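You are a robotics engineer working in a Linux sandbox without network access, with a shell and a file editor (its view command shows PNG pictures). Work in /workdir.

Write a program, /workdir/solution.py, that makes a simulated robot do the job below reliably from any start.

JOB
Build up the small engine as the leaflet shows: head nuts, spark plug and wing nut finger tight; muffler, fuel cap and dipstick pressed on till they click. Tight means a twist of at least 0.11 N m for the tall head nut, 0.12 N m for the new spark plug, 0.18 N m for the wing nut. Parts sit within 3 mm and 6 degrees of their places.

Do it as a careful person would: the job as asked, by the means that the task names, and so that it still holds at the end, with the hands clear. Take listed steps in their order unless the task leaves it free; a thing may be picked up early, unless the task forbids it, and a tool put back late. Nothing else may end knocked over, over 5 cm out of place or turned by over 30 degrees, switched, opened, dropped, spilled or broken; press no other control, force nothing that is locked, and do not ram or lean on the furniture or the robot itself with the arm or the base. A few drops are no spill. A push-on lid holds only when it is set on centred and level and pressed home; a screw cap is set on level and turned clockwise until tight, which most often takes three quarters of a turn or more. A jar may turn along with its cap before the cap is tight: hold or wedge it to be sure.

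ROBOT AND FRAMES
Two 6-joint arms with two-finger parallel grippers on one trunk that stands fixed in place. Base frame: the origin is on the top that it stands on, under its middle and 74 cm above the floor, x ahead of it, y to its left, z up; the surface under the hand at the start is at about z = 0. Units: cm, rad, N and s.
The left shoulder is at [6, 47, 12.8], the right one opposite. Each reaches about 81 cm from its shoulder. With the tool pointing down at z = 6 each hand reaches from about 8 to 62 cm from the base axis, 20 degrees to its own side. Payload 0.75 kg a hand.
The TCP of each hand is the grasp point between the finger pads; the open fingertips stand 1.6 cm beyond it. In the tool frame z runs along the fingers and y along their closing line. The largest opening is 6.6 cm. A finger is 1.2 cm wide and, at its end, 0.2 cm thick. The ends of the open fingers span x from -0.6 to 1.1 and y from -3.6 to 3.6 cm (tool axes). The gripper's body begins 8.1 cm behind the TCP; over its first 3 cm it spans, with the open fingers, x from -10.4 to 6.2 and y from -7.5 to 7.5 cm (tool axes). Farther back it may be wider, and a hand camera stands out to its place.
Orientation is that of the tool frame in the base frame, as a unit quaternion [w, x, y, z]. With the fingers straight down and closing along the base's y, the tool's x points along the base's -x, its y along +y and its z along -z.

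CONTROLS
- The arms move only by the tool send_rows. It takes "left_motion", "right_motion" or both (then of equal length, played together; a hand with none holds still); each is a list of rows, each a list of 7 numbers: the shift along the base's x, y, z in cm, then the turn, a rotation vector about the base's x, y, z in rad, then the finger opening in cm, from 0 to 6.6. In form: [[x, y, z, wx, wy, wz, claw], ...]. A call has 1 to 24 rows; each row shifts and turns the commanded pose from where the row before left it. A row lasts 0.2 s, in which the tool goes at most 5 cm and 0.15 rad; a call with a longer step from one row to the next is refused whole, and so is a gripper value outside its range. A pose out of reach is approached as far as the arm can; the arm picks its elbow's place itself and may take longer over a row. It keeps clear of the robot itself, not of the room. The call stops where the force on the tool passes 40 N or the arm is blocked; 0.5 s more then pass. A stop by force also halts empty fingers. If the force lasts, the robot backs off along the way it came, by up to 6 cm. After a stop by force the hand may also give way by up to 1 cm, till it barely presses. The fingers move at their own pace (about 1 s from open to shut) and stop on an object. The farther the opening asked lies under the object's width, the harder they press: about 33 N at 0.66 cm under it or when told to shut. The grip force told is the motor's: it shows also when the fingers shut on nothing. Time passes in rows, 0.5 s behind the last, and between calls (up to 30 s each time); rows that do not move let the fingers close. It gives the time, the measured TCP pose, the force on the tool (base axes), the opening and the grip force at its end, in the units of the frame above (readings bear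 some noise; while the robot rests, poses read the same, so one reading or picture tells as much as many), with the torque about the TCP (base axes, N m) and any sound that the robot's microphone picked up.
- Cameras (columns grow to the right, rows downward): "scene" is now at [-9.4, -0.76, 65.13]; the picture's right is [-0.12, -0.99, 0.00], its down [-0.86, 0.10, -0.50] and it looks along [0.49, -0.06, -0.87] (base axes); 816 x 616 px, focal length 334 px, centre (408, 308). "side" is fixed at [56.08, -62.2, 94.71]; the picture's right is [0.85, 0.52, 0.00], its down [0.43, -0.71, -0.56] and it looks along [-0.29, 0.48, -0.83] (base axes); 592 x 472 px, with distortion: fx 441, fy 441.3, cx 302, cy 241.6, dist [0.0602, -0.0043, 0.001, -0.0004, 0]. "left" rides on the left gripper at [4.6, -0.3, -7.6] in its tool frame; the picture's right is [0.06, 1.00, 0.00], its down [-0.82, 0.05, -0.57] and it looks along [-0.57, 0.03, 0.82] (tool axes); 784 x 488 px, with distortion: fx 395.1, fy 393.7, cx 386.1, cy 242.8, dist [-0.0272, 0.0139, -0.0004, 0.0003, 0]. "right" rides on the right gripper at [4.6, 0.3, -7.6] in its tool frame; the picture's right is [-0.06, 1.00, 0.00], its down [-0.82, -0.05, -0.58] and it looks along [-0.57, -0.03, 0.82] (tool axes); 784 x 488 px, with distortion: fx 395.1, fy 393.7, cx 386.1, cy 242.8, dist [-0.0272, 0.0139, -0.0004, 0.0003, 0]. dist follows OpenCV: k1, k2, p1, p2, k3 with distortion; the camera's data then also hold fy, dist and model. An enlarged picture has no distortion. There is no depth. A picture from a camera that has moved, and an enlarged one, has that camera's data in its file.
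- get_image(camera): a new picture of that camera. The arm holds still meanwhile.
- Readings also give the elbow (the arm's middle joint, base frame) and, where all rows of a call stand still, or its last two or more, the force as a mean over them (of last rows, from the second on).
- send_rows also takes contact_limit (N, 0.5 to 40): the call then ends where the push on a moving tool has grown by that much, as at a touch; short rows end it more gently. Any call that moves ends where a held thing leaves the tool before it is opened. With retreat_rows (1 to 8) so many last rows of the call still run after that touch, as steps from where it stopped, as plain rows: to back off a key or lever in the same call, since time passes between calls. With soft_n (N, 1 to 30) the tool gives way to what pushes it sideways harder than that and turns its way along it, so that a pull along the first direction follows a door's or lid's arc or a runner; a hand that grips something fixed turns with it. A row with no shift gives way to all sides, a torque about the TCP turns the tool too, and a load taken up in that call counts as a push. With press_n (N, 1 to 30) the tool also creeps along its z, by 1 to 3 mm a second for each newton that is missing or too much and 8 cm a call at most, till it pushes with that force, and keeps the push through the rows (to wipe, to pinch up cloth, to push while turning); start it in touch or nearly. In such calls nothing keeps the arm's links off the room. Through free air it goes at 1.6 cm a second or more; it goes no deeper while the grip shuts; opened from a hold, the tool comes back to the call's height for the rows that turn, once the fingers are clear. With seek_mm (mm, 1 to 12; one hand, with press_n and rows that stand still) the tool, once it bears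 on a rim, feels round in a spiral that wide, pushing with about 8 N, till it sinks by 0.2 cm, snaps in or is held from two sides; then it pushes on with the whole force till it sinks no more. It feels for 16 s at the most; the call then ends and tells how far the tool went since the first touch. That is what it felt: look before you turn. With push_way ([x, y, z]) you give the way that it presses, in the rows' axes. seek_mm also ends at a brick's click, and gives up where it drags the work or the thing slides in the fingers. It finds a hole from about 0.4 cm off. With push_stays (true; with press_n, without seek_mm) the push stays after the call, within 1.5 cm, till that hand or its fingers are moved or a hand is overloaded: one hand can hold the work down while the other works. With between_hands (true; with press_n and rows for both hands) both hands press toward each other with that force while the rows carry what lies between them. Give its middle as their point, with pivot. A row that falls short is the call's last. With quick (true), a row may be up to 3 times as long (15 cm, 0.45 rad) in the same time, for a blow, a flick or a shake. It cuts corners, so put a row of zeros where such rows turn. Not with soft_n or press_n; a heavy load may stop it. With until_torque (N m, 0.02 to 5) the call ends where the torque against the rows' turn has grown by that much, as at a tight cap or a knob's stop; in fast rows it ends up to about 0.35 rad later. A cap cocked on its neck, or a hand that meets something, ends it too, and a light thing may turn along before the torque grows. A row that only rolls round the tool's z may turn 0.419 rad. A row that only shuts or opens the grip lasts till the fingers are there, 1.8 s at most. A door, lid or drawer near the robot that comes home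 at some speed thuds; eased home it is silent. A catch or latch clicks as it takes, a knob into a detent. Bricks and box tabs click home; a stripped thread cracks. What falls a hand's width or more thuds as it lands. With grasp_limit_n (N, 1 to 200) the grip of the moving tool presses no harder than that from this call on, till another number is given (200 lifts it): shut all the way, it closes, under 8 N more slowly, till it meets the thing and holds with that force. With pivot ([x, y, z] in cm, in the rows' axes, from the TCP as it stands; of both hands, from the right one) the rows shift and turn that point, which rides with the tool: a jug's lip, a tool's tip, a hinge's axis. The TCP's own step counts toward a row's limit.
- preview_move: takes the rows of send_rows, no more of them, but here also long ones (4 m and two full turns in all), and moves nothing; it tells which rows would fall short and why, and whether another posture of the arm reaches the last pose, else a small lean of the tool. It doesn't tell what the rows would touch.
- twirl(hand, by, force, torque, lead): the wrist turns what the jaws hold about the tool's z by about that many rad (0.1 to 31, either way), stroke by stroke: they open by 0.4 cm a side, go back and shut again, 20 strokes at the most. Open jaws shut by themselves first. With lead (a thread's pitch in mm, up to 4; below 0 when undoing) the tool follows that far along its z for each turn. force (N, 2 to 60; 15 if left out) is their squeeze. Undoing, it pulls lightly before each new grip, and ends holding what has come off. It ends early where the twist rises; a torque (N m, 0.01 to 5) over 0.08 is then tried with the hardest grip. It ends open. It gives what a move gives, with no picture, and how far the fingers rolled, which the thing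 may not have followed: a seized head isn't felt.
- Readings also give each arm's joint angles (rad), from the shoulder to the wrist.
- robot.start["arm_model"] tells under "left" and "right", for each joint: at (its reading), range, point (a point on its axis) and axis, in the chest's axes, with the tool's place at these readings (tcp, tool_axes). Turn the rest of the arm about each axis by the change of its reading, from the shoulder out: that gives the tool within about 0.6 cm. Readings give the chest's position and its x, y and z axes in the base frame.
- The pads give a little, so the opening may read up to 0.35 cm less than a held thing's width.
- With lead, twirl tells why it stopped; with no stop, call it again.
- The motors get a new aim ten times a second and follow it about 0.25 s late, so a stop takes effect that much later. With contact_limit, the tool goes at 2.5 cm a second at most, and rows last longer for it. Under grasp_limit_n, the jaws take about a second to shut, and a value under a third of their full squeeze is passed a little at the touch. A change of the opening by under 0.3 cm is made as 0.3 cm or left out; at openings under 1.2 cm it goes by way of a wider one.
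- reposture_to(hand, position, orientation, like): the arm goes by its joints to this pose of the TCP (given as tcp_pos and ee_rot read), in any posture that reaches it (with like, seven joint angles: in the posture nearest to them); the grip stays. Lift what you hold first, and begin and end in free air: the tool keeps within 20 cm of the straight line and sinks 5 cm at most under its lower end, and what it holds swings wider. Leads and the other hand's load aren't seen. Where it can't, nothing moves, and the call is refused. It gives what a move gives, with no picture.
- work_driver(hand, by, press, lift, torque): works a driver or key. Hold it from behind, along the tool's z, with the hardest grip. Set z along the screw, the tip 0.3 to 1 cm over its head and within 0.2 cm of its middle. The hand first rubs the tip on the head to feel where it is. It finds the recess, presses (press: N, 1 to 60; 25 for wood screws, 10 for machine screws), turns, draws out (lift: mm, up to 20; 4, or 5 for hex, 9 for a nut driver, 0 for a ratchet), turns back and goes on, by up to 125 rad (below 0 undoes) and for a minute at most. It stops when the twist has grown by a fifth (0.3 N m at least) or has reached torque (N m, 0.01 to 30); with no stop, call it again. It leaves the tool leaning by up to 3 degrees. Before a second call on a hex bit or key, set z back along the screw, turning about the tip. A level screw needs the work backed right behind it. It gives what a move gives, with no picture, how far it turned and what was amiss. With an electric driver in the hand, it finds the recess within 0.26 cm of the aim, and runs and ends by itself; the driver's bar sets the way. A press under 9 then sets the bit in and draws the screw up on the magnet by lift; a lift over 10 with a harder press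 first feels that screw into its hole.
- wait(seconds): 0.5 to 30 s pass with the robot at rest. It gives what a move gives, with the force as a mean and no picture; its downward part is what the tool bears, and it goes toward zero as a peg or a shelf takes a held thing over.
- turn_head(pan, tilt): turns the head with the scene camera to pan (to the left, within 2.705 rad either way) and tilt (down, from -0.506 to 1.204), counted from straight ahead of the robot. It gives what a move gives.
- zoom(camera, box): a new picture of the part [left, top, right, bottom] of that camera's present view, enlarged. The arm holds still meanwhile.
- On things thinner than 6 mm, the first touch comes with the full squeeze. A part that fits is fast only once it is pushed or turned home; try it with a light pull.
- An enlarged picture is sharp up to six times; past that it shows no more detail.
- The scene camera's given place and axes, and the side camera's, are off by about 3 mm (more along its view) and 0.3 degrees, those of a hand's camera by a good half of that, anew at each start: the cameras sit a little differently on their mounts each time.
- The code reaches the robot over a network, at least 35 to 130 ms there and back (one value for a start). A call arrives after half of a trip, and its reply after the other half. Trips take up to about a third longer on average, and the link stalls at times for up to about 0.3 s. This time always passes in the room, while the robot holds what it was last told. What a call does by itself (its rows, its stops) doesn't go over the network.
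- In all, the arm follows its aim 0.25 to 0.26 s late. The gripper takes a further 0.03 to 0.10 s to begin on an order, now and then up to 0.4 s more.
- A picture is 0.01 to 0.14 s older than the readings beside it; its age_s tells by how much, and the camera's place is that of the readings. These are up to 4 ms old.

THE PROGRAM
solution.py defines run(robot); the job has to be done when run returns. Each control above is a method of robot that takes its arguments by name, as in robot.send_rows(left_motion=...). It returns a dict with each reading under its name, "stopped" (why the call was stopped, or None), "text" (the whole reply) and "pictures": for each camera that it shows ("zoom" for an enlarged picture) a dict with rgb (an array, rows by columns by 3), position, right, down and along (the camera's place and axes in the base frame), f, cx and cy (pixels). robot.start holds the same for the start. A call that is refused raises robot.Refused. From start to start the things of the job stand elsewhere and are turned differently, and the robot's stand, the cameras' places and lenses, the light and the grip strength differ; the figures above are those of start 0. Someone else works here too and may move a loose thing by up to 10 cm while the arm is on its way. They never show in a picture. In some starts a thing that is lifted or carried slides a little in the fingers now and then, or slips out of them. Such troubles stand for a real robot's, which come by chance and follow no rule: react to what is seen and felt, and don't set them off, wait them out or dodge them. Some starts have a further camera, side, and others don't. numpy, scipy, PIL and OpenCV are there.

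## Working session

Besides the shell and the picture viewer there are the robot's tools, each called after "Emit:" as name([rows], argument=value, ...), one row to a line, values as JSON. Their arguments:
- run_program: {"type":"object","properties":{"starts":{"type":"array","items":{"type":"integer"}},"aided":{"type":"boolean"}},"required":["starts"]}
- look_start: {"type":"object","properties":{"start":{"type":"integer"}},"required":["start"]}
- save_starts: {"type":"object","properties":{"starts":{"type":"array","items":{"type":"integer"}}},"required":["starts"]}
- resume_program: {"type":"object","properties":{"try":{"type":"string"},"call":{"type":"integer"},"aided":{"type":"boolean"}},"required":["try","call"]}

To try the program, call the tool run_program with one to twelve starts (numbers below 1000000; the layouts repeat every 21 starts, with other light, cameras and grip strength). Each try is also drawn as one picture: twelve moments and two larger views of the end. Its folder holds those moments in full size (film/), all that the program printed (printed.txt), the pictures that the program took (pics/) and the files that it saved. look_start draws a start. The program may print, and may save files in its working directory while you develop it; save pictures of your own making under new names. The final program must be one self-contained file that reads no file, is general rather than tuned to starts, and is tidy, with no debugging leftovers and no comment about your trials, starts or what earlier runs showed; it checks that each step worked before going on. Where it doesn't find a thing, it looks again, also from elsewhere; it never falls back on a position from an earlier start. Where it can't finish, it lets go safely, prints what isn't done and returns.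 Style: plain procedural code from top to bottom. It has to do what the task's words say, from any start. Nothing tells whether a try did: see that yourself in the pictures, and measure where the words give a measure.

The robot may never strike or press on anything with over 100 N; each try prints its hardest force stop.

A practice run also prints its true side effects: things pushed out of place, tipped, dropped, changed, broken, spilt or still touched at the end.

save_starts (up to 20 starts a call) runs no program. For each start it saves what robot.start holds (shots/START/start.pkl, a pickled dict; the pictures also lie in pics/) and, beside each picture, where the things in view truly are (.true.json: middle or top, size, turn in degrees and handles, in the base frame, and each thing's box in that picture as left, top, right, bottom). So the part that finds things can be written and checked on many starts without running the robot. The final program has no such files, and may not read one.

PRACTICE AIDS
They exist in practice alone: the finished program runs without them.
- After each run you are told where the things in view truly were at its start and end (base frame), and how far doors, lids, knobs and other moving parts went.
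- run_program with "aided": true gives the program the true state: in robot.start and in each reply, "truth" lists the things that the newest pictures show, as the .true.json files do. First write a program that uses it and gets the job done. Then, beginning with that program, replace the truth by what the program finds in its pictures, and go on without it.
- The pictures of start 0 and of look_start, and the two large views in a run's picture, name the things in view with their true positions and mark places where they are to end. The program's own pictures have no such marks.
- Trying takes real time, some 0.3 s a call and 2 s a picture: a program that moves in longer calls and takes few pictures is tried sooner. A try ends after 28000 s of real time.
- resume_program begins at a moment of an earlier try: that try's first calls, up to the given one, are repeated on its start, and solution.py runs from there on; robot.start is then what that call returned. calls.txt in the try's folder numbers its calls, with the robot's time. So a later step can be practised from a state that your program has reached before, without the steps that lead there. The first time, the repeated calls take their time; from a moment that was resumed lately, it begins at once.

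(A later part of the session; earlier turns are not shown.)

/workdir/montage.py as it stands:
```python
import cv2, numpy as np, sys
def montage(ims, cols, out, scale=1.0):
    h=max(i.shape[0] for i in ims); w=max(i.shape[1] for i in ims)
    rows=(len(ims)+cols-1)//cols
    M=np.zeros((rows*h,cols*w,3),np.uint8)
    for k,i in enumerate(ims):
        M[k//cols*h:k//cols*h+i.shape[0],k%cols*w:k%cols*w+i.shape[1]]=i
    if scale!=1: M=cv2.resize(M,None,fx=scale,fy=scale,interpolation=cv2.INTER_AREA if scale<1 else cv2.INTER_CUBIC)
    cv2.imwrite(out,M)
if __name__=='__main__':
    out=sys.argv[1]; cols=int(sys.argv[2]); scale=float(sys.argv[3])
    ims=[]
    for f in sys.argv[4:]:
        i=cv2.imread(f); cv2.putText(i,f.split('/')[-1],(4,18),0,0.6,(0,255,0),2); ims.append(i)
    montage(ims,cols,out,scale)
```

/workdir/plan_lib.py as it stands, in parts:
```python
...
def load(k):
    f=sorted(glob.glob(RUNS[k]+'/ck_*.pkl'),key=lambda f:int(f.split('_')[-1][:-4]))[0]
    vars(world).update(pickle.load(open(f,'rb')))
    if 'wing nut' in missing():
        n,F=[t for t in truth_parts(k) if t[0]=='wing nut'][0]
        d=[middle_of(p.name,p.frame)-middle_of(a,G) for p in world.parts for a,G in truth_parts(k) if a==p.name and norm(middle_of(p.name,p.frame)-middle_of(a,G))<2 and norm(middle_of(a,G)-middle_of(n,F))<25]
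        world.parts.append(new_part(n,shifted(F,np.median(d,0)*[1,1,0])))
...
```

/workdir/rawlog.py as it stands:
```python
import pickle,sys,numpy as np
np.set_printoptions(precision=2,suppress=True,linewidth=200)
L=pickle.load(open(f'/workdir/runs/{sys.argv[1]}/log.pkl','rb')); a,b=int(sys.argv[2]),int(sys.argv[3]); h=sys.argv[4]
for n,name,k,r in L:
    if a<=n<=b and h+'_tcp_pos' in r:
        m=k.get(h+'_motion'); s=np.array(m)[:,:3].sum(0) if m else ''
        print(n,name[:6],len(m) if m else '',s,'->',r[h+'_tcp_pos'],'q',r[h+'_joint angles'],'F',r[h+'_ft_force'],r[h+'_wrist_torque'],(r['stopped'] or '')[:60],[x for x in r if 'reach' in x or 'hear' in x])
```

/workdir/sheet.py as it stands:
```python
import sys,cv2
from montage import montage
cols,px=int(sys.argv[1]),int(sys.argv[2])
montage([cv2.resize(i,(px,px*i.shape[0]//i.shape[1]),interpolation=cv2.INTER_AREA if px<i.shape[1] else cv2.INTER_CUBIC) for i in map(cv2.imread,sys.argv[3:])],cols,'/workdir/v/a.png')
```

Emit:
run_program(starts=[8,11,14,18,1,9,2], aided=true)

```text
start 8: the program ran to its end; ended at 699 s after 594 calls; force stops 0; side effects: none; picture: runs/032_start8/film.png
truly, at the start (base frame, cm): intake valve middle [13.3, -19.7, 0.7], turned -132.0 degrees; exhaust valve middle [48.7, -5.1, 0.7], turned -95.0 degrees; dowel sleeve middle [25.2, 19.5, 0.7], turned -171.0 degrees; dowel sleeve middle [30.5, 9.6, 0.7], turned 62.0 degrees; copper head gasket middle [43.0, 21.4, 1.3], turned -88.0 degrees; cylinder head middle [29.2, 31.3, 1.5], turned 23.0 degrees; air cleaner pan middle [11.8, -5.1, 0.7], turned 26.0 degrees; pleated element middle [19.4, -56.7, 1.8], turned -34.0 degrees; air cleaner lid middle [31.8, -31.0, 0.6], turned -178.0 degrees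; tank strainer middle [59.5, 28.9, 1.6], turned 151.0 degrees; tall head nut middle [45.2, 3.0, 0.9], turned 4.0 degrees; tall head nut middle [37.8, -26.1, 0.9], turned 75.0 degrees; tall head nut middle [38.6, -37.4, 0.9], turned -157.0 degrees; tall head nut middle [11.8, -33.2, 0.9], turned 72.0 degrees; new spark plug middle [45.5, -42.1, 6.4], turned -97.0 degrees; wing nut middle [35.7, -20.4, 0.7], turned 98.0 degrees
truly, at the end (base frame, cm): intake valve middle [13.3, -19.7, 0.7], turned -132.0 degrees; dowel sleeve middle [25.2, 19.5, 0.7], turned -171.0 degrees; dowel sleeve middle [30.5, 9.6, 0.7], turned 62.0 degrees; copper head gasket middle [43.0, 21.4, 1.3], turned -88.0 degrees; cylinder head middle [29.2, 31.3, 1.5], turned 23.0 degrees; air cleaner pan middle [11.8, -5.1, 0.7], turned 26.0 degrees; pleated element middle [19.4, -56.7, 1.8], turned -34.0 degrees; air cleaner lid middle [31.8, -31.0, 0.6], turned -178.0 degrees; tank strainer middle [59.5, 28.9, 1.6], turned 151.0 degrees; tall head nut middle [45.6, -24.0, 0.9], turned -119.0 degrees; tall head nut middle [38.6, -37.4, 0.9], turned -157.0 degrees; tall head nut middle [11.8, -33.2, 0.9], turned 72.0 degrees; new spark plug middle [45.5, -42.1, 6.4], turned -97.0 degrees; wing nut middle [32.3, -47.2, 0.6], turned 179.0 degrees; muffler middle [47.4, 38.8, 2.1], turned -162.0 degrees; fuel cap middle [9.3, 3.5, 1.0], turned -17.0 degrees
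trouble: the fingers do not get down to the wing nut
trouble: the fingers do not get down to the wing nut
trouble: the fingers do not get down to the wing nut
trouble: the wing nut is not where it was
trouble: none
trouble: none
trouble: none
trouble: none
gave up at ('wing nut',)

start 11: the program ran to its end; ended at 1047 s after 943 calls; force stops 0; side effects: none; picture: runs/032_start11/film.png
truly, at the start (base frame, cm): intake valve middle [38.9, -31.4, 0.7], turned 2.0 degrees; exhaust valve middle [34.4, -24.1, 0.7], turned -89.0 degrees; dowel sleeve middle [43.2, 13.5, 0.7], turned -15.0 degrees; dowel sleeve middle [56.3, 39.4, 0.7], turned -121.0 degrees; copper head gasket middle [42.2, 32.8, 1.3], turned -114.0 degrees; cylinder head middle [27.4, 27.7, 1.5], turned -163.0 degrees; air cleaner pan middle [20.1, -34.7, 0.7], turned -83.0 degrees; pleated element middle [15.9, 5.2, 1.8], turned -32.0 degrees; air cleaner lid middle [34.8, -46.1, 0.6], turned 153.0 degrees; tank strainer middle [40.0, 50.3, 1.6], turned 62.0 degrees; tall head nut middle [39.6, -11.2, 0.9], turned 139.0 degrees; tall head nut middle [11.5, -5.5, 0.9], turned 160.0 degrees; tall head nut middle [26.2, -20.7, 0.9], turned 83.0 degrees; tall head nut middle [18.7, -7.2, 0.9], turned 162.0 degrees; new spark plug middle [45.4, -28.6, 6.4], turned -99.0 degrees; wing nut middle [33.9, -10.1, 0.7], turned 104.0 degrees
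truly, at the end (base frame, cm): intake valve middle [38.9, -31.4, 0.7], turned 2.0 degrees; exhaust valve middle [34.4, -24.1, 0.7], turned -89.0 degrees; dowel sleeve middle [43.2, 13.5, 0.7], turned -15.0 degrees; dowel sleeve middle [56.3, 39.4, 0.7], turned -121.0 degrees; copper head gasket middle [42.2, 32.8, 1.3], turned -114.0 degrees; cylinder head middle [27.4, 27.7, 1.5], turned -163.0 degrees; air cleaner pan middle [20.1, -34.7, 0.7], turned -83.0 degrees; pleated element middle [15.9, 5.2, 1.8], turned -32.0 degrees; air cleaner lid middle [34.8, -46.1, 0.6], turned 153.0 degrees; tank strainer middle [40.0, 50.3, 1.6], turned 62.0 degrees; tall head nut middle [46.5, -10.0, 0.9], turned 153.0 degrees; tall head nut middle [11.5, -5.5, 0.9], turned 160.0 degrees; tall head nut middle [26.2, -20.7, 0.9], turned 83.0 degrees; tall head nut middle [35.0, 6.5, 20.3], turned 44.0 degrees; new spark plug middle [45.4, -28.6, 6.4], turned -99.0 degrees; wing nut middle [24.4, -25.8, 0.6], turned -130.0 degrees
trouble: the head nut is not where it was
trouble: the wing nut is not in the hand
trouble: the wing nut is not where it was
trouble: the wing nut is not in the hand
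trouble: none
trouble: none
trouble: the wing nut is not where it was
trouble: none
trouble: none
gave up at ('wing nut',)

start 14: the program ran to its end; ended at 856 s after 813 calls; force stops 0; side effects: none; picture: runs/032_start14/film.png
truly, at the start (base frame, cm): intake valve middle [20.5, -31.7, 0.7], turned 91.0 degrees; exhaust valve middle [13.8, -4.4, 0.7], turned -55.0 degrees; dowel sleeve middle [55.3, 27.1, 0.7], turned 144.0 degrees; dowel sleeve middle [39.4, 25.1, 0.7], turned -20.0 degrees; copper head gasket middle [52.2, 16.3, 1.3], turned -94.0 degrees; cylinder head middle [25.9, 25.7, 1.5], turned 94.0 degrees; air cleaner pan middle [6.8, -21.1, 0.7], turned -134.0 degrees; pleated element middle [27.0, -44.6, 1.8], turned 128.0 degrees; air cleaner lid middle [36.9, -46.8, 0.6], turned 57.0 degrees; tank strainer middle [45.3, 27.7, 1.6], turned 5.0 degrees; tall head nut middle [13.3, 14.1, 0.9], turned 112.0 degrees; tall head nut middle [20.5, 7.1, 0.9], turned -96.0 degrees; tall head nut middle [49.2, -4.2, 0.9], turned 41.0 degrees; tall head nut middle [33.9, -31.0, 0.9], turned -55.0 degrees; new spark plug middle [44.0, -25.6, 6.4], turned -75.0 degrees; wing nut middle [22.2, -7.3, 0.7], turned -18.0 degrees
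truly, at the end (base frame, cm): intake valve middle [20.5, -31.7, 0.7], turned 91.0 degrees; exhaust valve middle [13.8, -4.4, 0.7], turned -55.0 degrees; dowel sleeve middle [55.3, 27.1, 0.7], turned 144.0 degrees; dowel sleeve middle [39.4, 25.1, 0.7], turned -20.0 degrees; copper head gasket middle [52.2, 16.3, 1.3], turned -94.0 degrees; cylinder head middle [25.9, 25.7, 1.5], turned 94.0 degrees; air cleaner pan middle [6.8, -21.1, 0.7], turned -134.0 degrees; pleated element middle [27.0, -44.6, 1.8], turned 128.0 degrees; air cleaner lid middle [36.9, -46.8, 0.6], turned 57.0 degrees; tank strainer middle [45.3, 27.7, 1.6], turned 5.0 degrees; tall head nut middle [13.3, 14.1, 0.9], turned 112.0 degrees; tall head nut middle [20.5, 7.1, 0.9], turned -96.0 degrees; tall head nut middle [49.2, -4.2, 0.9], turned 41.0 degrees; tall head nut middle [33.9, -31.0, 0.9], turned -55.0 degrees; new spark plug middle [44.0, -25.6, 6.4], turned -75.0 degrees; wing nut middle [41.0, 36.7, 0.6], turned -160.0 degrees
trouble: the fingers do not get down to the wing nut
trouble: the wing nut is not where it was
trouble: the wing nut is not where it was
trouble: none
trouble: none
trouble: none
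trouble: none
trouble: none
gave up at ('wing nut',)

start 18: the program ran to its end; ended at 1018 s after 990 calls; force stops 0; side effects: none; picture: runs/032_start18/film.png
truly, at the start (base frame, cm): intake valve middle [38.4, -45.1, 0.7], turned 172.0 degrees; exhaust valve middle [26.7, -15.4, 0.7], turned -20.0 degrees; dowel sleeve middle [52.7, 36.3, 0.7], turned 9.0 degrees; dowel sleeve middle [6.7, 31.7, 0.7], turned -83.0 degrees; copper head gasket middle [48.9, 26.5, 1.3], turned -120.0 degrees; cylinder head middle [12.0, 14.2, 1.5], turned -65.0 degrees; air cleaner pan middle [17.3, 0.7, 0.7], turned -64.0 degrees; pleated element middle [10.3, -19.8, 1.8], turned -86.0 degrees; air cleaner lid middle [26.4, -36.7, 0.6], turned 104.0 degrees; tank strainer middle [13.0, 31.1, 1.6], turned 111.0 degrees; tall head nut middle [32.2, -43.6, 0.9], turned -180.0 degrees; tall head nut middle [33.0, -22.9, 0.9], turned 65.0 degrees; tall head nut middle [13.2, -10.0, 0.9], turned 31.0 degrees; tall head nut middle [18.5, -6.6, 0.9], turned 7.0 degrees; new spark plug middle [43.5, -30.5, 6.4], turned -85.0 degrees; wing nut middle [5.5, -35.0, 0.8], turned 141.0 degrees
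truly, at the end (base frame, cm): intake valve middle [38.4, -45.1, 0.7], turned 172.0 degrees; exhaust valve middle [26.7, -15.4, 0.7], turned -20.0 degrees; dowel sleeve middle [52.7, 36.3, 0.7], turned 9.0 degrees; dowel sleeve middle [6.7, 31.7, 0.7], turned -83.0 degrees; copper head gasket middle [48.9, 26.5, 1.3], turned -120.0 degrees; cylinder head middle [12.0, 14.2, 1.5], turned -65.0 degrees; air cleaner pan middle [17.3, 0.7, 0.7], turned -64.0 degrees; pleated element middle [10.3, -19.8, 1.8], turned -86.0 degrees; air cleaner lid middle [26.4, -36.7, 0.6], turned 104.0 degrees; tank strainer middle [13.0, 31.1, 1.6], turned 111.0 degrees; tall head nut middle [32.2, -43.6, 0.9], turned -180.0 degrees; tall head nut middle [33.0, -22.9, 0.9], turned 65.0 degrees; tall head nut middle [13.2, -10.0, 0.9], turned 31.0 degrees; tall head nut middle [18.5, -6.6, 0.9], turned 7.0 degrees; new spark plug middle [43.5, -30.5, 6.4], turned -85.0 degrees; wing nut middle [5.5, -35.0, 0.8], turned 141.0 degrees
trouble: none
trouble: none
trouble: none
trouble: none
trouble: none
trouble: none
trouble: none
trouble: none
gave up at ('wing nut',)

start 1: the program ran to its end; ended at 376 s after 277 calls; force stops 0; side effects: none; picture: runs/032_start1/film.png
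truly, at the start (base frame, cm): intake valve middle [19.2, -38.2, 0.7], turned -129.0 degrees; exhaust valve middle [28.4, -54.8, 0.7], turned 166.0 degrees; dowel sleeve middle [9.7, 29.3, 0.7], turned -74.0 degrees; dowel sleeve middle [42.9, 16.7, 0.7], turned -139.0 degrees; copper head gasket middle [43.7, 28.9, 1.3], turned -90.0 degrees; cylinder head middle [31.1, 23.4, 1.5], turned -99.0 degrees; air cleaner pan middle [23.5, -20.5, 0.7], turned 24.0 degrees; pleated element middle [16.7, -6.8, 1.8], turned 128.0 degrees; air cleaner lid middle [35.3, -34.8, 0.6], turned 149.0 degrees; tank strainer middle [49.3, 16.9, 1.6], turned 59.0 degrees; tall head nut middle [47.9, -6.5, 0.9], turned 156.0 degrees; tall head nut middle [26.8, -30.6, 0.9], turned -171.0 degrees; tall head nut middle [15.7, -25.9, 0.9], turned 135.0 degrees; new spark plug middle [46.0, -33.7, 6.4], turned -87.0 degrees; wing nut middle [36.4, -27.0, 0.8], turned 129.0 degrees; muffler middle [54.9, 25.7, 2.1], turned -158.0 degrees
truly, at the end (base frame, cm): intake valve middle [19.2, -38.2, 0.7], turned -129.0 degrees; exhaust valve middle [28.4, -54.8, 0.7], turned 166.0 degrees; dowel sleeve middle [9.7, 29.3, 0.7], turned -74.0 degrees; dowel sleeve middle [42.9, 16.7, 0.7], turned -139.0 degrees; copper head gasket middle [43.7, 28.9, 1.3], turned -90.0 degrees; cylinder head middle [31.1, 23.4, 1.5], turned -99.0 degrees; air cleaner pan middle [23.5, -20.5, 0.7], turned 24.0 degrees; pleated element middle [16.7, -6.8, 1.8], turned 128.0 degrees; air cleaner lid middle [35.3, -34.8, 0.6], turned 149.0 degrees; tank strainer middle [49.3, 16.9, 1.6], turned 59.0 degrees; tall head nut middle [47.9, -6.5, 0.9], turned 156.0 degrees; tall head nut middle [35.0, 1.5, 20.3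], turned -90.0 degrees; tall head nut middle [26.8, -30.6, 0.9], turned -171.0 degrees; tall head nut middle [15.7, -25.9, 0.9], turned 135.0 degrees; new spark plug middle [45.9, -33.7, 6.4], turned -87.0 degrees; wing nut middle [36.4, -27.0, 0.8], turned 129.0 degrees

start 9: the program ran to its end; ended at 490 s after 357 calls; force stops 0; side effects: none; picture: runs/032_start9/film.png
truly, at the start (base frame, cm): intake valve middle [20.5, 2.5, 0.7], turned 168.0 degrees; exhaust valve middle [43.6, -38.4, 0.7], turned -153.0 degrees; dowel sleeve middle [26.1, 43.2, 0.7], turned 97.0 degrees; dowel sleeve middle [29.9, 51.4, 0.7], turned 131.0 degrees; copper head gasket middle [53.1, 19.4, 1.3], turned -66.0 degrees; cylinder head middle [11.5, 15.9, 1.5], turned -108.0 degrees; air cleaner pan middle [30.1, -15.4, 0.7], turned -118.0 degrees; pleated element middle [6.5, -17.7, 1.8], turned -23.0 degrees; air cleaner lid middle [31.8, -32.3, 0.6], turned 116.0 degrees; tank strainer middle [31.0, 24.3, 1.6], turned -111.0 degrees; tall head nut middle [22.2, -0.3, 0.9], turned -103.0 degrees; tall head nut middle [34.2, -22.9, 0.9], turned 84.0 degrees; tall head nut middle [8.6, -10.2, 0.9], turned -71.0 degrees; tall head nut middle [13.6, -28.4, 0.9], turned 3.0 degrees; new spark plug middle [44.0, -23.3, 6.4], turned -80.0 degrees; wing nut middle [21.4, -31.5, 0.8], turned -148.0 degrees
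truly, at the end (base frame, cm): intake valve middle [30.4, -0.1, 12.5], turned -1.0 degrees; exhaust valve middle [43.6, -38.4, 0.7], turned -153.0 degrees; dowel sleeve middle [26.1, 43.2, 0.7], turned 97.0 degrees; dowel sleeve middle [29.9, 51.4, 0.7], turned 131.0 degrees; copper head gasket middle [53.1, 19.4, 1.3], turned -66.0 degrees; cylinder head middle [11.5, 15.9, 1.5], turned -108.0 degrees; air cleaner pan middle [30.1, -15.4, 0.7], turned -118.0 degrees; pleated element middle [6.5, -17.7, 1.8], turned -23.0 degrees; air cleaner lid middle [31.8, -32.3, 0.6], turned 116.0 degrees; tank strainer middle [31.0, 24.3, 1.6], turned -111.0 degrees; tall head nut middle [35.0, 6.5, 20.3], turned 122.0 degrees; tall head nut middle [34.2, -22.9, 0.9], turned 84.0 degrees; tall head nut middle [8.6, -10.2, 0.9], turned -71.0 degrees; tall head nut middle [13.6, -28.4, 0.9], turned 3.0 degrees; new spark plug middle [44.0, -23.3, 6.4], turned -80.0 degrees; wing nut middle [21.4, -31.5, 0.8], turned -148.0 degrees
trouble: the fingers do not get down to the head nut
trouble: the head nut is not in the hand
trouble: the head nut is not where it was
trouble: the arm was held up

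start 2: the program ran to its end; ended at 396 s after 327 calls; force stops 0; side effects: none; picture: runs/032_start2/film.png
truly, at the start (base frame, cm): intake valve middle [13.8, -14.3, 0.7], turned -143.0 degrees; exhaust valve middle [5.5, -32.0, 0.7], turned 61.0 degrees; dowel sleeve middle [22.7, 49.7, 0.7], turned 29.0 degrees; copper head gasket middle [42.1, 23.5, 1.3], turned -91.0 degrees; cylinder head middle [52.9, 3.6, 1.5], turned 77.0 degrees; air cleaner pan middle [13.3, 6.9, 0.7], turned 58.0 degrees; pleated element middle [30.4, -30.1, 1.8], turned 77.0 degrees; air cleaner lid middle [31.9, -48.7, 0.6], turned 132.0 degrees; tank strainer middle [23.4, 21.3, 1.6], turned -158.0 degrees; tall head nut middle [31.8, -17.8, 0.9], turned -49.0 degrees; tall head nut middle [43.0, -43.2, 0.9], turned -35.0 degrees; tall head nut middle [24.3, -31.9, 0.9], turned 65.0 degrees; tall head nut middle [23.7, -15.0, 0.9], turned -91.0 degrees; new spark plug middle [45.3, -21.7, 6.4], turned -89.0 degrees; wing nut middle [39.9, -36.8, 0.8], turned 173.0 degrees; muffler middle [46.3, 40.7, 2.1], turned -106.0 degrees
truly, at the end (base frame, cm): intake valve middle [13.8, -14.3, 0.7], turned -143.0 degrees; exhaust valve middle [5.5, -32.0, 0.7], turned 61.0 degrees; dowel sleeve middle [29.0, 6.5, 16.0], turned -46.0 degrees; dowel sleeve middle [35.6, -1.5, 16.0], turned -27.0 degrees; copper head gasket middle [31.0, 26.1, 0.1], turned 111.0 degrees; cylinder head middle [52.9, 3.6, 1.5], turned 77.0 degrees; air cleaner pan middle [13.3, 6.9, 0.7], turned 58.0 degrees; pleated element middle [30.4, -30.1, 1.8], turned 77.0 degrees; air cleaner lid middle [31.9, -48.7, 0.6], turned 132.0 degrees; tank strainer middle [23.4, 21.3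, 1.6], turned -158.0 degrees; tall head nut middle [31.8, -17.8, 0.9], turned -49.0 degrees; tall head nut middle [43.0, -43.2, 0.9], turned -35.0 degrees; tall head nut middle [24.3, -31.9, 0.9], turned 65.0 degrees; tall head nut middle [23.7, -15.0, 0.9], turned -91.0 degrees; new spark plug middle [45.3, -21.7, 6.4], turned -89.0 degrees; wing nut middle [39.9, -36.8, 0.8], turned 173.0 degrees
trouble: the fingers do not get down to the gasket
trouble: the gasket is not in the hand
trouble: there is no way to take the gasket
trouble: there is no way to take the gasket
trouble: there is no way to take the gasket
trouble: there is no way to take the gasket
trouble: there is no way to take the gasket
trouble: there is no way to take the gasket
gave up at 4
```

```bash
cd /workdir && SKIP='engine \|^    \|^  File\|preview' ./lg 032_start2 60 330 | awk '/STEP gasket/{on=1} on' | head -50; echo; ./lg 032_start8 30 400 | head -70
```

```text
[271|311s] STEP gasket
[271|311s] plan gasket at [41.6 24.2 1.2] 1.69 left lean 0 [-3.52 1.15 0.1] [-0.5 0.4 1.7 -0. 1.1 -0.5] [-1.1 0.5 1.1 0. 1.6 -2.7]
[274|320s] part gasket 0.51 n 146 off [0.26 0.13 -0.52] [0.3 0.2 -0.6]
[281|326s] settle 6 calls [0.06 0.04 0.03] 0.11
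[282|326s] part gasket 0.49 n 275 off [0.16 0.12 -0.37] [1.2 -0.3 -0.7]
[288|331s] settle 5 calls [0.05 -0.03 -0.07] 0.39
[289|331s] part gasket 0.48 n 412 off [0.09 0.12 -0.3] [1.5 -0.7 -0.7]
[293|335s] settle 3 calls [0. 0.06 0.47] 0.26
[293|335s] TROUBLE the fingers do not get down to the gasket ['bring:203', 'take:136']
[294|338s] STEP gasket
[294|338s] plan gasket at [41.7 24.3 0.9] 2.06 left lean 7 [3.52 1.15 0.1] [-0.6 0.6 1.4 -0.1 1.3 -0.6] [-0.9 0.5 1. -0.1 1.5 -2.5]
[296|342s] part gasket 0.41 n 116 off [0. -1.64 -0.54] [-0.5 -0.1 0.6]
[299|346s] settle 2 calls [-0.01 -0.04 -0.05] 0.2
[300|346s] part gasket 0.44 n 263 off [-0.27 -1.52 0.11] [-1.4 -0.3 0.4]
[306|351s] settle 5 calls [0.02 0.03 -0.02] 0.17
[307|351s] part gasket 0.44 n 415 off [-0.34 -1.51 0.25] [-1.3 -0.5 0.4]
[309|353s] settle 1 calls [0.02 -0.05 -0.02] 0.19
[310|355s] fingers (0,) w=1.74 g=12.6 F=[-2.1, 1.8, 2.6] M=[0.02, -0.11, -0.09]
[312|356s] held gasket 0.49 (0.30/0.49) n 115 off [-0.19 0.25 0.61] [1.7 -4.7 -0.2] w=1.74
[317|365s] held gasket 0.23 (0.23/0.29) n 820 off [0.09 -0.09 0.05] [1. 0.2 0.1] w=1.74
[317|365s] TROUBLE the gasket is not in the hand ['bring:204', 'lower_into:160', '<lambda>:48', 'sight_held:55']
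[323|384s] fingers (2.62,) w=2.62 g=0.1 F=[-1.8, 1.0, -0.1] M=[-0.08, -0.07, -0.09]
[327|396s] STEP gasket
[327|396s] plan gasket at [31. 27. 0.] inf
[327|396s] plan gasket at [31. 27. 0.] inf
[327|396s] plan gasket at [31. 27. 0.] inf
[327|396s] plan gasket at [31. 27. 0.] inf
[327|396s] plan gasket at [31. 27. 0.] inf
[327|396s] plan gasket at [31. 27. 0.] inf
[327|396s] plan gasket at [31. 27. 0.] inf
[327|396s] plan gasket at [31. 27. 0.] inf
[327|396s] plan gasket at [31. 27. 0.] inf
[327|396s] plan gasket at [31. 27. 0.] inf
[327|396s] plan gasket at [31. 27. 0.] inf
[327|396s] plan gasket at [31. 27. 0.] inf
[327|396s] TROUBLE there is no way to take the gasket ['bring:207']
[327|396s] STEP gasket
[327|396s] plan gasket at [31. 27. 0.] inf
[327|396s] plan gasket at [31. 27. 0.] inf
[327|396s] plan gasket at [31. 27. 0.] inf
[327|396s] plan gasket at [31. 27. 0.] inf
[327|396s] plan gasket at [31. 27. 0.] inf
[327|396s] plan gasket at [31. 27. 0.] inf
[327|396s] plan gasket at [31. 27. 0.] inf
[327|396s] plan gasket at [31. 27. 0.] inf
[327|396s] plan gasket at [31. 27. 0.] inf
[327|396s] plan gasket at [31. 27. 0.] inf
[327|396s] plan gasket at [31. 27. 0.] inf
[327|396s] plan gasket at [31. 27. 0.] inf
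[327|396s] TROUBLE there is no way to take the gasket ['bring:207']

[61|70s] found with scene missing ['exhaust valve', 'head nut', 'element', 'wing nut']
[64|105s] blob right [48. -4.] 275 exhaust valve
[65|105s] blob right [48. 38.] 195 None
[66|105s] blob right [43. 17.] 196 None
[67|105s] blob right [45. 4.] 163 head nut
[69|105s] found with right missing ['element', 'wing nut']
[73|118s] blob left [60. -23.] 200 None
[76|118s] blob left [45. 4.] 39 None
[76|118s] found with left missing ['element', 'wing nut']
[80|126s] blob right [20. -57.] 451 element
[80|126s] found with right missing ['wing nut']
[83|131s] blob right [47. 37.] 97 None
[83|131s] blob right [50. 39.] 69 None
[84|131s] blob right [44. 17.] 172 None
[85|131s] blob right [35. -21.] 56 None
[90|131s] found with right missing ['wing nut']
[92|139s] found with right missing ['wing nut']
[95|143s] blob right [35. -21.] 106 wing nut
[95|143s] found with right missing []
[95|143s] survey: head[29 31] gasket[42 21] dipstick[44 -47] spark plug[45 -42] lid[31 -31] head nut[38 -37] head nut[37 -26] muffler[47 39] pan[11 -5
[95|143s] == checkpoint survey
[95|143s] STEP pull wing nut
[95|143s] plan wing nut at [34.1 -20.6 0.7] inf
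[96|143s] ! preview_move every row is in reach=
[97|143s] ! preview_move every row is in reach=
[98|143s] ! preview_move every row is in reach=
[99|143s] ! preview_move every row is in reach=
[100|143s] ! preview_move every row is in reach=
[100|143s] plan wing nut at [34.1 -20.6 0.7] 4.73 right lean 92 [0. 0. 0.46] [0.6 0.2 2.1 0.3 0.7 1.8] [0.2 -0.1 2.5 -0.4 0.6 -1.9]
[102|151s] part wing nut 0.65 n 214 off [-0. 0.03 -0.03] [-0.2 -0. 0.8]
[107|155s] part wing nut 0.61 n 364 off [-0.03 0.02 0.07] [-0.3 -0.1 0.2]
[112|159s] part wing nut 0.61 n 528 off [-0.03 0.03 -0.02] [-0.7 0.1 0.2]
[117|163s] TROUBLE the fingers do not get down to the wing nut ['bring:200', 'take:136']
[118|167s] STEP pull wing nut
[118|167s] plan wing nut at [34.1 -20.6 0.7] inf
[119|167s] ! preview_move every row is in reach=
[120|167s] ! preview_move every row is in reach=
[121|167s] ! preview_move every row is in reach=
[122|167s] ! preview_move every row is in reach=
[123|167s] ! preview_move every row is in reach=
[123|167s] plan wing nut at [34.1 -20.6 0.7] 3.98 right lean 47 [0. 0. 1.25] [0.5 0.7 1.4 0.4 1.7 -2.8] [-0.5 0.3 2.2 0.6 1.3 0.6]
[126|177s] part wing nut 0.59 n 253 off [0.05 0.1 -0.05] [-0.6 -0.4 -2.]
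[130|180s] part wing nut 0.60 n 508 off [0.12 0.08 -0.01] [-0.8 -0.4 -2.1]
[133|182s] part wing nut 0.59 n 774 off [-0.01 0.08 -0.08] [-1.1 -0. -1.7]
[141|189s] TROUBLE the fingers do not get down to the wing nut ['bring:200', 'take:136']
[143|197s] STEP pull wing nut
[143|197s] plan wing nut at [34. -20.4 0.6] inf
[144|197s] ! preview_move every row is in reach=
[145|197s] ! preview_move every row is in reach=
[146|197s] ! preview_move every row is in reach=
[147|197s] ! preview_move every row is in reach=
[148|197s] ! preview_move every row is in reach=
[148|197s] plan wing nut at [34. -20.4 0.6] 4.64 right lean 88 [0. 0. 0.46] [0.6 0.3 2. 0.3 0.8 1.7] [0.1 0.1 2.3 -0.2 0.9 -0.7]
[150|203s] part wing nut 0.70 n 222 off [0.17 -0. -0.01] [-0.3 0.1 0.3]
[155|206s] part wing nut 0.60 n 373 off [0.12 -0.01 0.07] [-0.1 -0.2 -0.3]
[160|210s] part wing nut 0.58 n 553 off [0.12 -0.01 0.09] [-0.3 -0.3 -0.3]
[164|214s] TROUBLE the fingers do not get down to the wing nut ['bring:200', 'take:136']
[165|217s] STEP pull wing nut
[165|217s] plan wing nut at [34.2 -20.5 0.7] inf
[166|217s] ! preview_move every row is in reach=
[167|217s] ! preview_move every row is in reach=
[168|217s] ! preview_move every row is in reach=
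[169|217s] ! preview_move every row is in reach=
[170|217s] ! preview_move every row is in reach=
[170|217s] plan wing nut at [34.2 -20.5 0.7] 5.12 right lean 95 [1.3 0. 1.15] [0.5 0.2 2.2 0.6 0.6 1.7] [0.3 0.1 2.3 -0.4 1. -0.7]
[172|224s] part wing nut 0.69 n 214 off [-0.01 -0.11 -0.12] [-0.1 0.4 -1.1]
[176|227s] part wing nut 0.67 n 433 off [0. -0.14 -0.06] [-0.2 0.6 -0.8]
[185|234s] part wing nut 0.60 n 653 off [0. -0.15 -0.11] [-0.3 0.4 -0.8]
[194|242s] fingers (0,) w=0.89 g=33.1 F=[1.7, -1.2, 1.4] M=[0.08, -0.17, -0.01]
[196|243s] held wing nut 0.32 (0.19/0.32) n 110 off [-0.78 0.32 -0.37] [-0.1 -0.9 9.5] w=0.89
```

```bash
cd /workdir && rm -f v/a.png; python3 sheet.py 4 370 runs/032_start2/ov/027[4]*gasket* runs/032_start2/ov/028*gasket* runs/032_start2/ov/0296*gasket* runs/032_start2/ov/0312*gasket* runs/032_start8/ov/010[27]*wing* runs/032_start8/ov/0112*wing*; SKIP='engine \|^    \|^  File\|preview' ./lg 032_start8 100 145; python3 rawlog.py 032_start8 112 117 right
```

```text
[100|143s] plan wing nut at [34.1 -20.6 0.7] 4.73 right lean 92 [0. 0. 0.46] [0.6 0.2 2.1 0.3 0.7 1.8] [0.2 -0.1 2.5 -0.4 0.6 -1.9]
[102|151s] part wing nut 0.65 n 214 off [-0. 0.03 -0.03] [-0.2 -0. 0.8]
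[106|155s] settle 3 calls [0.02 0.03 0.01] 0.35
[107|155s] part wing nut 0.61 n 364 off [-0.03 0.02 0.07] [-0.3 -0.1 0.2]
[111|159s] settle 3 calls [0.04 0.01 0.02] 0.22
[112|159s] part wing nut 0.61 n 528 off [-0.03 0.03 -0.02] [-0.7 0.1 0.2]
[117|163s] settle 4 calls [-0. -0.01 0.48] 0.3
[117|163s] TROUBLE the fingers do not get down to the wing nut ['bring:200', 'take:136']
[118|167s] STEP pull wing nut
[118|167s] plan wing nut at [34.1 -20.6 0.7] inf
[123|167s] plan wing nut at [34.1 -20.6 0.7] 3.98 right lean 47 [0. 0. 1.25] [0.5 0.7 1.4 0.4 1.7 -2.8] [-0.5 0.3 2.2 0.6 1.3 0.6]
[126|177s] part wing nut 0.59 n 253 off [0.05 0.1 -0.05] [-0.6 -0.4 -2.]
[129|180s] settle 2 calls [0.01 -0.07 0.] 0.21
[130|180s] part wing nut 0.60 n 508 off [0.12 0.08 -0.01] [-0.8 -0.4 -2.1]
[132|182s] settle 1 calls [-0.02 -0.07 -0.01] 0.29
[133|182s] part wing nut 0.59 n 774 off [-0.01 0.08 -0.08] [-1.1 -0. -1.7]
[141|189s] settle 7 calls [-0.17 0.05 0.43] 0.23
[141|189s] TROUBLE the fingers do not get down to the wing nut ['bring:200', 'take:136']
[143|197s] STEP pull wing nut
[143|197s] plan wing nut at [34. -20.4 0.6] inf
113 send_r 2 [ 0.1   0.37 -1.09] -> [35.32, -20.42, 2.35] q [0.621, 0.225, 0.0, 2.046, 0.361, 0.703, 1.873] F [-3.1, -3.6, 10.2] [-0.05, 0.12, 0.05]  []
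114 repost   -> [35.34, -20.39, 2.35] q [0.621, 0.225, 0.0, 2.046, 0.365, 0.702, 1.871] F [-2.8, -1.0, 10.7] [0.0, 0.12, 0.0]  []
115 repost   -> [35.36, -20.38, 2.33] q [0.621, 0.227, 0.0, 2.046, 0.365, 0.702, 1.869] F [-3.6, -2.7, 13.4] [0.14, 0.16, -0.1]  []
116 repost   -> [35.34, -20.43, 2.41] q [0.621, 0.225, 0.0, 2.04, 0.356, 0.712, 1.873] F [0.2, -0.3, -2.0] [-0.01, 0.15, 0.07]  []
117 repost   -> [35.21, -20.54, 2.42] q [0.621, 0.222, 0.0, 2.047, 0.356, 0.712, 1.874] F [8.2, 5.4, -3.2] [-0.03, 0.1, 0.07]  []
```

View /workdir/v/a.png

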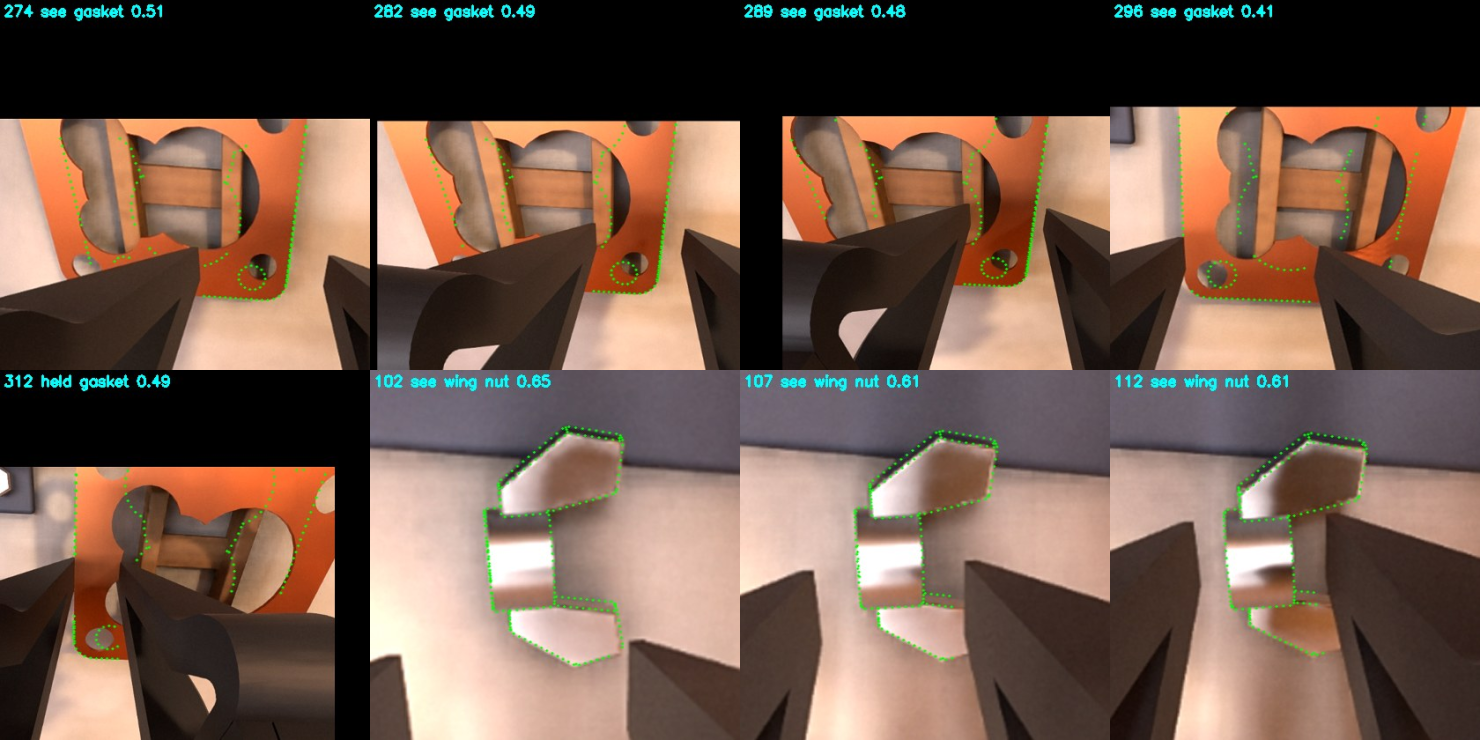

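```bash
cd /workdir && export SKIP='engine \|^    \|^  File\|preview\|settle\|blob\|found with\|checkpoint'; ./lg 032_start8 194 260 | cut -c1-130| head -14; echo; ./lg 032_start11 30 600 | cut -c1-130 | grep -v "^.*survey" | head -75; echo; ./lg 032_start14 30 600 | cut -c1-130 | head -36
```

```text
[194|242s] fingers (0,) w=0.89 g=33.1 F=[1.7, -1.2, 1.4] M=[0.08, -0.17, -0.01]
[196|243s] held wing nut 0.32 (0.19/0.32) n 110 off [-0.78 0.32 -0.37] [-0.1 -0.9 9.5] w=0.89
[201|256s] fingers (1.99,) w=1.98 g=0.1 F=[-0.6, 1.3, 3.2] M=[0.06, -0.17, 0.07]
[203|258s] plan wing nut at [33.5 -46.5 0.7] 1.95 right lean 82 [0. 0. 1.25] [0. -0.1 2.5 0. 0.6 -0.] [0.4 0.4 1.6 1.1 2. 0.9]
[205|262s] part wing nut False 0.19 n 241 off [-0.54 -0.72 0.04] [19.9 1.2 4.5]
[205|262s] TROUBLE the wing nut is not where it was ['bring:203', 'take:125', 'lose:14']
[206|264s] STEP pull wing nut

[143|176s] STEP pull head nut
[143|176s] plan head nut at [40.5 -12.7 1.1] inf
[143|176s] plan head nut at [40.5 -12.7 1.1] 2.52 right lean 107 [0. 0. 1.9] [0.7 0.5 1.5 0.2 1. 1.4] [1.3 0.2 2.1 -0.3 0.9 -0.4]
[146|186s] part head nut False 0.07 n 158 off [1.14 0.42 0.] [-0.6 0.5 7.1]
[146|186s] TROUBLE the head nut is not where it was ['bring:200', 'take:125', 'lose:14']
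[147|190s] STEP pull head nut
[208|237s] plan head nut at [20.1 -7.7 1.1] 1.92 left lean 75 [0. 0. 1.9] [-1.5 0.7 1.3 0.4 1.1 -1.3] [-0.5 0.6 1.2 -1.2 1.7 -1.2]
[212|251s] part head nut 0.83 n 208 off [-0.04 -0.28 0.07] [-0.1 -0.5 -0.3]
[218|256s] part head nut 0.79 n 417 off [-0.06 -0.26 0.1] [-0.2 -0.6 -0.2]
[223|259s] part head nut 0.79 n 626 off [-0.04 -0.28 0.07] [-0.2 -0.7 -0.1]
[228|264s] fingers (0,) w=1.62 g=32.7 F=[-2.0, 9.1, 2.1] M=[-0.14, 0.1, 0.0]
[230|266s] held head nut 0.80 (0.80/0.80) n 129 off [-0.03 0.04 -0.01] [0. 0.3 0.] w=1.62
[236|277s] held head nut 0.72 (0.72/0.72) n 474 off [0.04 -0.03 -0.04] [-0.1 0.6 -0.3] w=1.62
[241|279s] held head nut 0.73 (0.73/0.73) n 480 off [0.02 0. -0.02] [0. 0.2 0.1] w=1.62
[246|285s] over seat [-0. 0.03 0.76] w=1.62 g=32.9 F=[-2.2, 3.0, 4.4] M=[0.13, 0.02, 0.04]
[247|286s] fingers (2.72,) w=2.74 g=0.1 F=[2.7, -0.7, 3.9] M=[0.1, 0.08, -0.06]
[251|288s] seated head nut 0.73 0.74 n 637 at [-0.03 -0.02 0.68] tilt 0.6
[251|288s] STEP pull wing nut
[251|288s] plan wing nut at [32.9 -10.5 0.7] inf
[251|288s] plan wing nut at [32.9 -10.5 0.7] 5.03 right lean 90 [1.3 0. 1.15] [0.7 0.4 1.8 0.6 0.8 1.6] [1.4 0.5 1.7 -0.2 1.4 -0.4
[255|301s] part wing nut 0.70 n 225 off [-0.16 -0.15 -0.17] [-0. 0.2 0.2]
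[261|306s] part wing nut 0.69 n 442 off [-0.2 -0.11 -0.3] [-0.2 0.6 -1.3]
[265|309s] part wing nut 0.70 n 652 off [-0.19 -0.12 -0.27] [-0.5 0.5 -1.1]
[272|316s] fingers (0,) w=1.04 g=33.4 F=[-2.8, -2.2, 2.9] M=[0.13, -0.18, 0.05]
[274|317s] held wing nut 0.11 (0.11/0.17) n 166 off [0.02 -0.03 0.01] [0.1 -0. -0.3] w=1.04
[274|317s] TROUBLE the wing nut is not in the hand ['bring:200', 'take:145', '<lambda>:48', 'sight_held:55']
[279|333s] fingers (2.14,) w=2.16 g=0.1 F=[-0.1, -0.8, 2.9] M=[-0.1, -0.05, -0.01]
[281|339s] STEP pull wing nut
[281|339s] plan wing nut at [18.4 -14.7 0.7] 1.76 right lean 45 [0. 0. 1.25] [1.7 0.2 2.4 -1.3 0.8 -0.8] [0.9 -0.1 2. 0.5 0.6 -0.7
[284|348s] part wing nut False 0.20 n 253 off [-1.11 0.79 0.03] [0. -0. 9.2]
[284|348s] TROUBLE the wing nut is not where it was ['bring:203', 'take:125', 'lose:14']
[286|356s] STEP pull wing nut
[344|414s] plan wing nut at [17.6 -15.7 0.7] 1.93 left lean 67 [0. 0. 1.25] [-1.5 0.9 0.8 0.3 1.2 -1.] [-1.5 0.8 0.9 1.2 1.5 1.6]
[346|418s] part wing nut 0.61 n 237 off [-0.06 -0.16 0.14] [-0.2 0.4 0.8]
[354|425s] part wing nut 0.64 n 487 off [-0.05 -0.16 0.13] [-0.4 0.9 0.5]
[357|427s] part wing nut 0.65 n 735 off [-0.02 -0.18 0.09] [-0.9 1.2 0.3]
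[366|435s] fingers (0,) w=0.0 g=23.5 F=[0.0, -13.6, 7.1] M=[0.18, 0.04, 0.12]
[368|436s] held wing nut 0.08 (0.08/0.00) n 44 off [0. -0. -0.] [0.1 0.1 0.2] w=0.0
[368|436s] TROUBLE the wing nut is not in the hand ['bring:203', 'take:145', '<lambda>:48', 'sight_held:55']
[370|444s] STEP pull wing nut
[491|560s] TROUBLE none []
[492|564s] STEP pull wing nut

[91|133s] survey: head[26 25] fuel cap[16 25] dipstick[46 -31] spark plug[44 -26] head nut[34 -31] gasket[52 16] muffler[38 53] el
[91|133s] STEP pull wing nut
[91|133s] plan wing nut at [22.5 -6.9 0.7] inf
[91|133s] plan wing nut at [22.5 -6.9 0.7] 4.70 left lean 83 [0. 0. 0.46] [-1.4 0.9 0.9 0.3 1.3 1.7] [-0.2 0.4 1.8 -0.3 1.1 -0.7]
[95|148s] part wing nut 0.54 n 230 off [0.2 0.09 -0.02] [0.1 0.2 1.3]
[97|150s] part wing nut 0.54 n 462 off [0.2 0.1 -0.04] [0.2 0.4 1.2]
[106|157s] part wing nut 0.42 n 604 off [0.09 0.14 -0.15] [6.5 18.9 -0.]
[112|163s] TROUBLE the fingers do not get down to the wing nut ['bring:200', 'take:136']
[114|172s] STEP pull wing nut
[114|172s] plan wing nut at [22.6 -6.7 0.6] inf
[114|172s] plan wing nut at [22.6 -6.7 0.6] 5.48 left lean 80 [0. 0. 0.46] [-1.4 0.9 0.9 0.4 1.3 1.9] [-0.1 0.4 1.8 -0.4 1.2 -0.5]
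[117|184s] part wing nut 0.53 n 223 off [0.07 0.05 0.] [-6.4 -18.8 -0.7]
[120|186s] part wing nut 0.55 n 416 off [0.05 0.06 -0.17] [-6.6 -19. -0.9]
[127|192s] part wing nut 0.44 n 608 off [0.02 0.05 0.03] [-6.6 -18.8 -0.8]
[136|201s] fingers (0,) w=0.84 g=33.4 F=[-3.5, -8.7, 13.0] M=[0.03, 0.11, 0.04]
[138|202s] held wing nut 0.68 (0.34/0.75) n 95 off [0.15 0.07 0.08] [2.3 -0.8 -5.9] w=0.84
[144|220s] fingers (1.94,) w=1.94 g=0.1 F=[-5.7, 1.2, 1.3] M=[0.08, 0.12, 0.05]
[145|221s] plan wing nut at [41.9 35.1 0.7] 1.97 left lean 60 [0. 0. 1.25] [-0. 0.2 2.2 -0.8 0.7 1.8] [-1.4 0.6 1.1 1.1 1.2 1.7]
[147|226s] part wing nut False 0.39 n 256 off [-0.31 0.31 -0.] [-0.1 0.1 -1.]
[147|226s] TROUBLE the wing nut is not where it was ['bring:203', 'take:125', 'lose:14']
[148|230s] STEP pull wing nut
[192|269s] survey: dipstick[46 -31] spark plug[44 -26] head[26 25] fuel cap[16 25] gasket[52 16] muffler[38 53] element[27 -45] pa
[192|269s] plan wing nut at [41.5 35.4 0.7] 1.97 left lean 60 [0. 0. 1.25] [-0. 0.2 2.2 -0.8 0.7 1.8] [-1.4 0.6 1.1 1.1 1.2 1.7]
[194|273s] part wing nut 0.41 n 255 off [0.02 -0.01 0.03] [-0.1 -0. -0.5]
[198|276s] part wing nut False 0.40 n 511 off [0.05 -0.06 -0.02] [-0.2 0. -0.5]
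[198|276s] TROUBLE the wing nut is not where it was ['bring:203', 'take:125', 'lose:14']
[199|281s] STEP pull wing nut
[319|391s] survey: dipstick[46 -31] spark plug[44 -26] head[26 25] fuel cap[16 25] gasket[52 16] muffler[38 53] element[27 -45] pa
[319|391s] TROUBLE none []
[320|396s] STEP pull wing nut
[433|486s] survey: dipstick[46 -31] spark plug[44 -26] head[26 25] fuel cap[16 25] gasket[52 16] muffler[38 53] element[27 -45] pa
[433|486s] TROUBLE none []
[434|490s] STEP pull wing nut
[559|601s] survey: dipstick[46 -31] spark plug[44 -26] head[26 25] fuel cap[16 25] gasket[52 16] muffler[38 53] element[27 -45] pa
[559|601s] TROUBLE none []
[560|612s] STEP pull wing nut
```

```bash
cd /workdir && rm -f v/a.png; python3 sheet.py 5 300 runs/032_start8/ov/0196*wing* runs/032_start8/ov/0205*wing* runs/032_start11/ov/0265*wing* runs/032_start11/ov/0274*wing*  runs/032_start11/ov/0284*wing* runs/032_start11/ov/0357*wing* runs/032_start11/ov/0368*wing* runs/032_start14/ov/0138*wing* runs/032_start14/ov/0147*wing* runs/032_start11/ov/0146*nut*; python3 - <<'E'
import pickle
for k in (8,11,14):
    L=pickle.load(open(f'/workdir/runs/032_start{k}/log.pkl','rb'))
E
python3 rawlog.py 032_start11 357 368 left; ls runs/032_start14/pics | tail -3
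```

```text
358 send_r 2 [ 0.36 -0.29 -2.51] -> [16.74, -13.83, 2.17] q [1.484, 0.948, 0.0, 0.775, -0.295, 1.222, 1.004] F [-2.1, 16.5, 2.5] [-0.03, 0.11, 0.06]  []
359 repost   -> [16.76, -13.93, 2.18] q [1.484, 0.949, 0.0, 0.771, -0.295, 1.22, 1.002] F [-1.9, 9.5, 4.5] [0.23, -0.13, 0.07]  []
360 repost   -> [16.77, -13.93, 2.18] q [1.484, 0.951, 0.0, 0.768, -0.293, 1.223, 1.002] F [-0.2, -3.5, 5.0] [0.23, -0.09, 0.1]  []
361 repost   -> [16.78, -13.91, 2.18] q [1.484, 0.951, 0.0, 0.768, -0.295, 1.223, 1.004] F [-0.6, -3.7, 6.2] [0.07, -0.04, -0.13]  []
362 repost   -> [16.78, -13.89, 2.19] q [1.482, 0.951, 0.0, 0.766, -0.288, 1.227, 0.998] F [-3.0, 13.6, 1.9] [-0.14, -0.12, -0.03]  []
363 repost   -> [16.79, -13.88, 2.18] q [1.484, 0.955, 0.0, 0.761, -0.291, 1.232, 1.002] F [-1.5, -4.3, 8.1] [-0.2, 0.17, -0.19]  []
364 repost   -> [16.79, -13.89, 2.18] q [1.484, 0.955, 0.0, 0.761, -0.291, 1.23, 1.004] F [-1.2, -12.3, 10.0] [0.02, 0.11, 0.04]  []
365 repost   -> [16.8, -13.87, 2.18] q [1.484, 0.953, 0.0, 0.761, -0.291, 1.232, 1.004] F [-0.3, -11.4, 3.8] [-0.29, 0.03, 0.05]  []
366 send_r 2 [0. 0. 0.] -> [17.07, -13.56, 2.18] q [1.478, 0.948, 0.0, 0.773, -0.291, 1.232, 1.0] F [0.0, -13.6, 7.1] [0.18, 0.04, 0.12]  []
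367 send_r 3 [-0.11 -0.18  2.82] -> [16.98, -13.2, 2.93] q [1.477, 0.929, 0.0, 0.78, -0.283, 1.253, 0.99] F [0.5, -5.8, -4.6] [-0.09, -0.09, 0.05]  []
859_zoom.png
860_zoom.json
860_zoom.png
```

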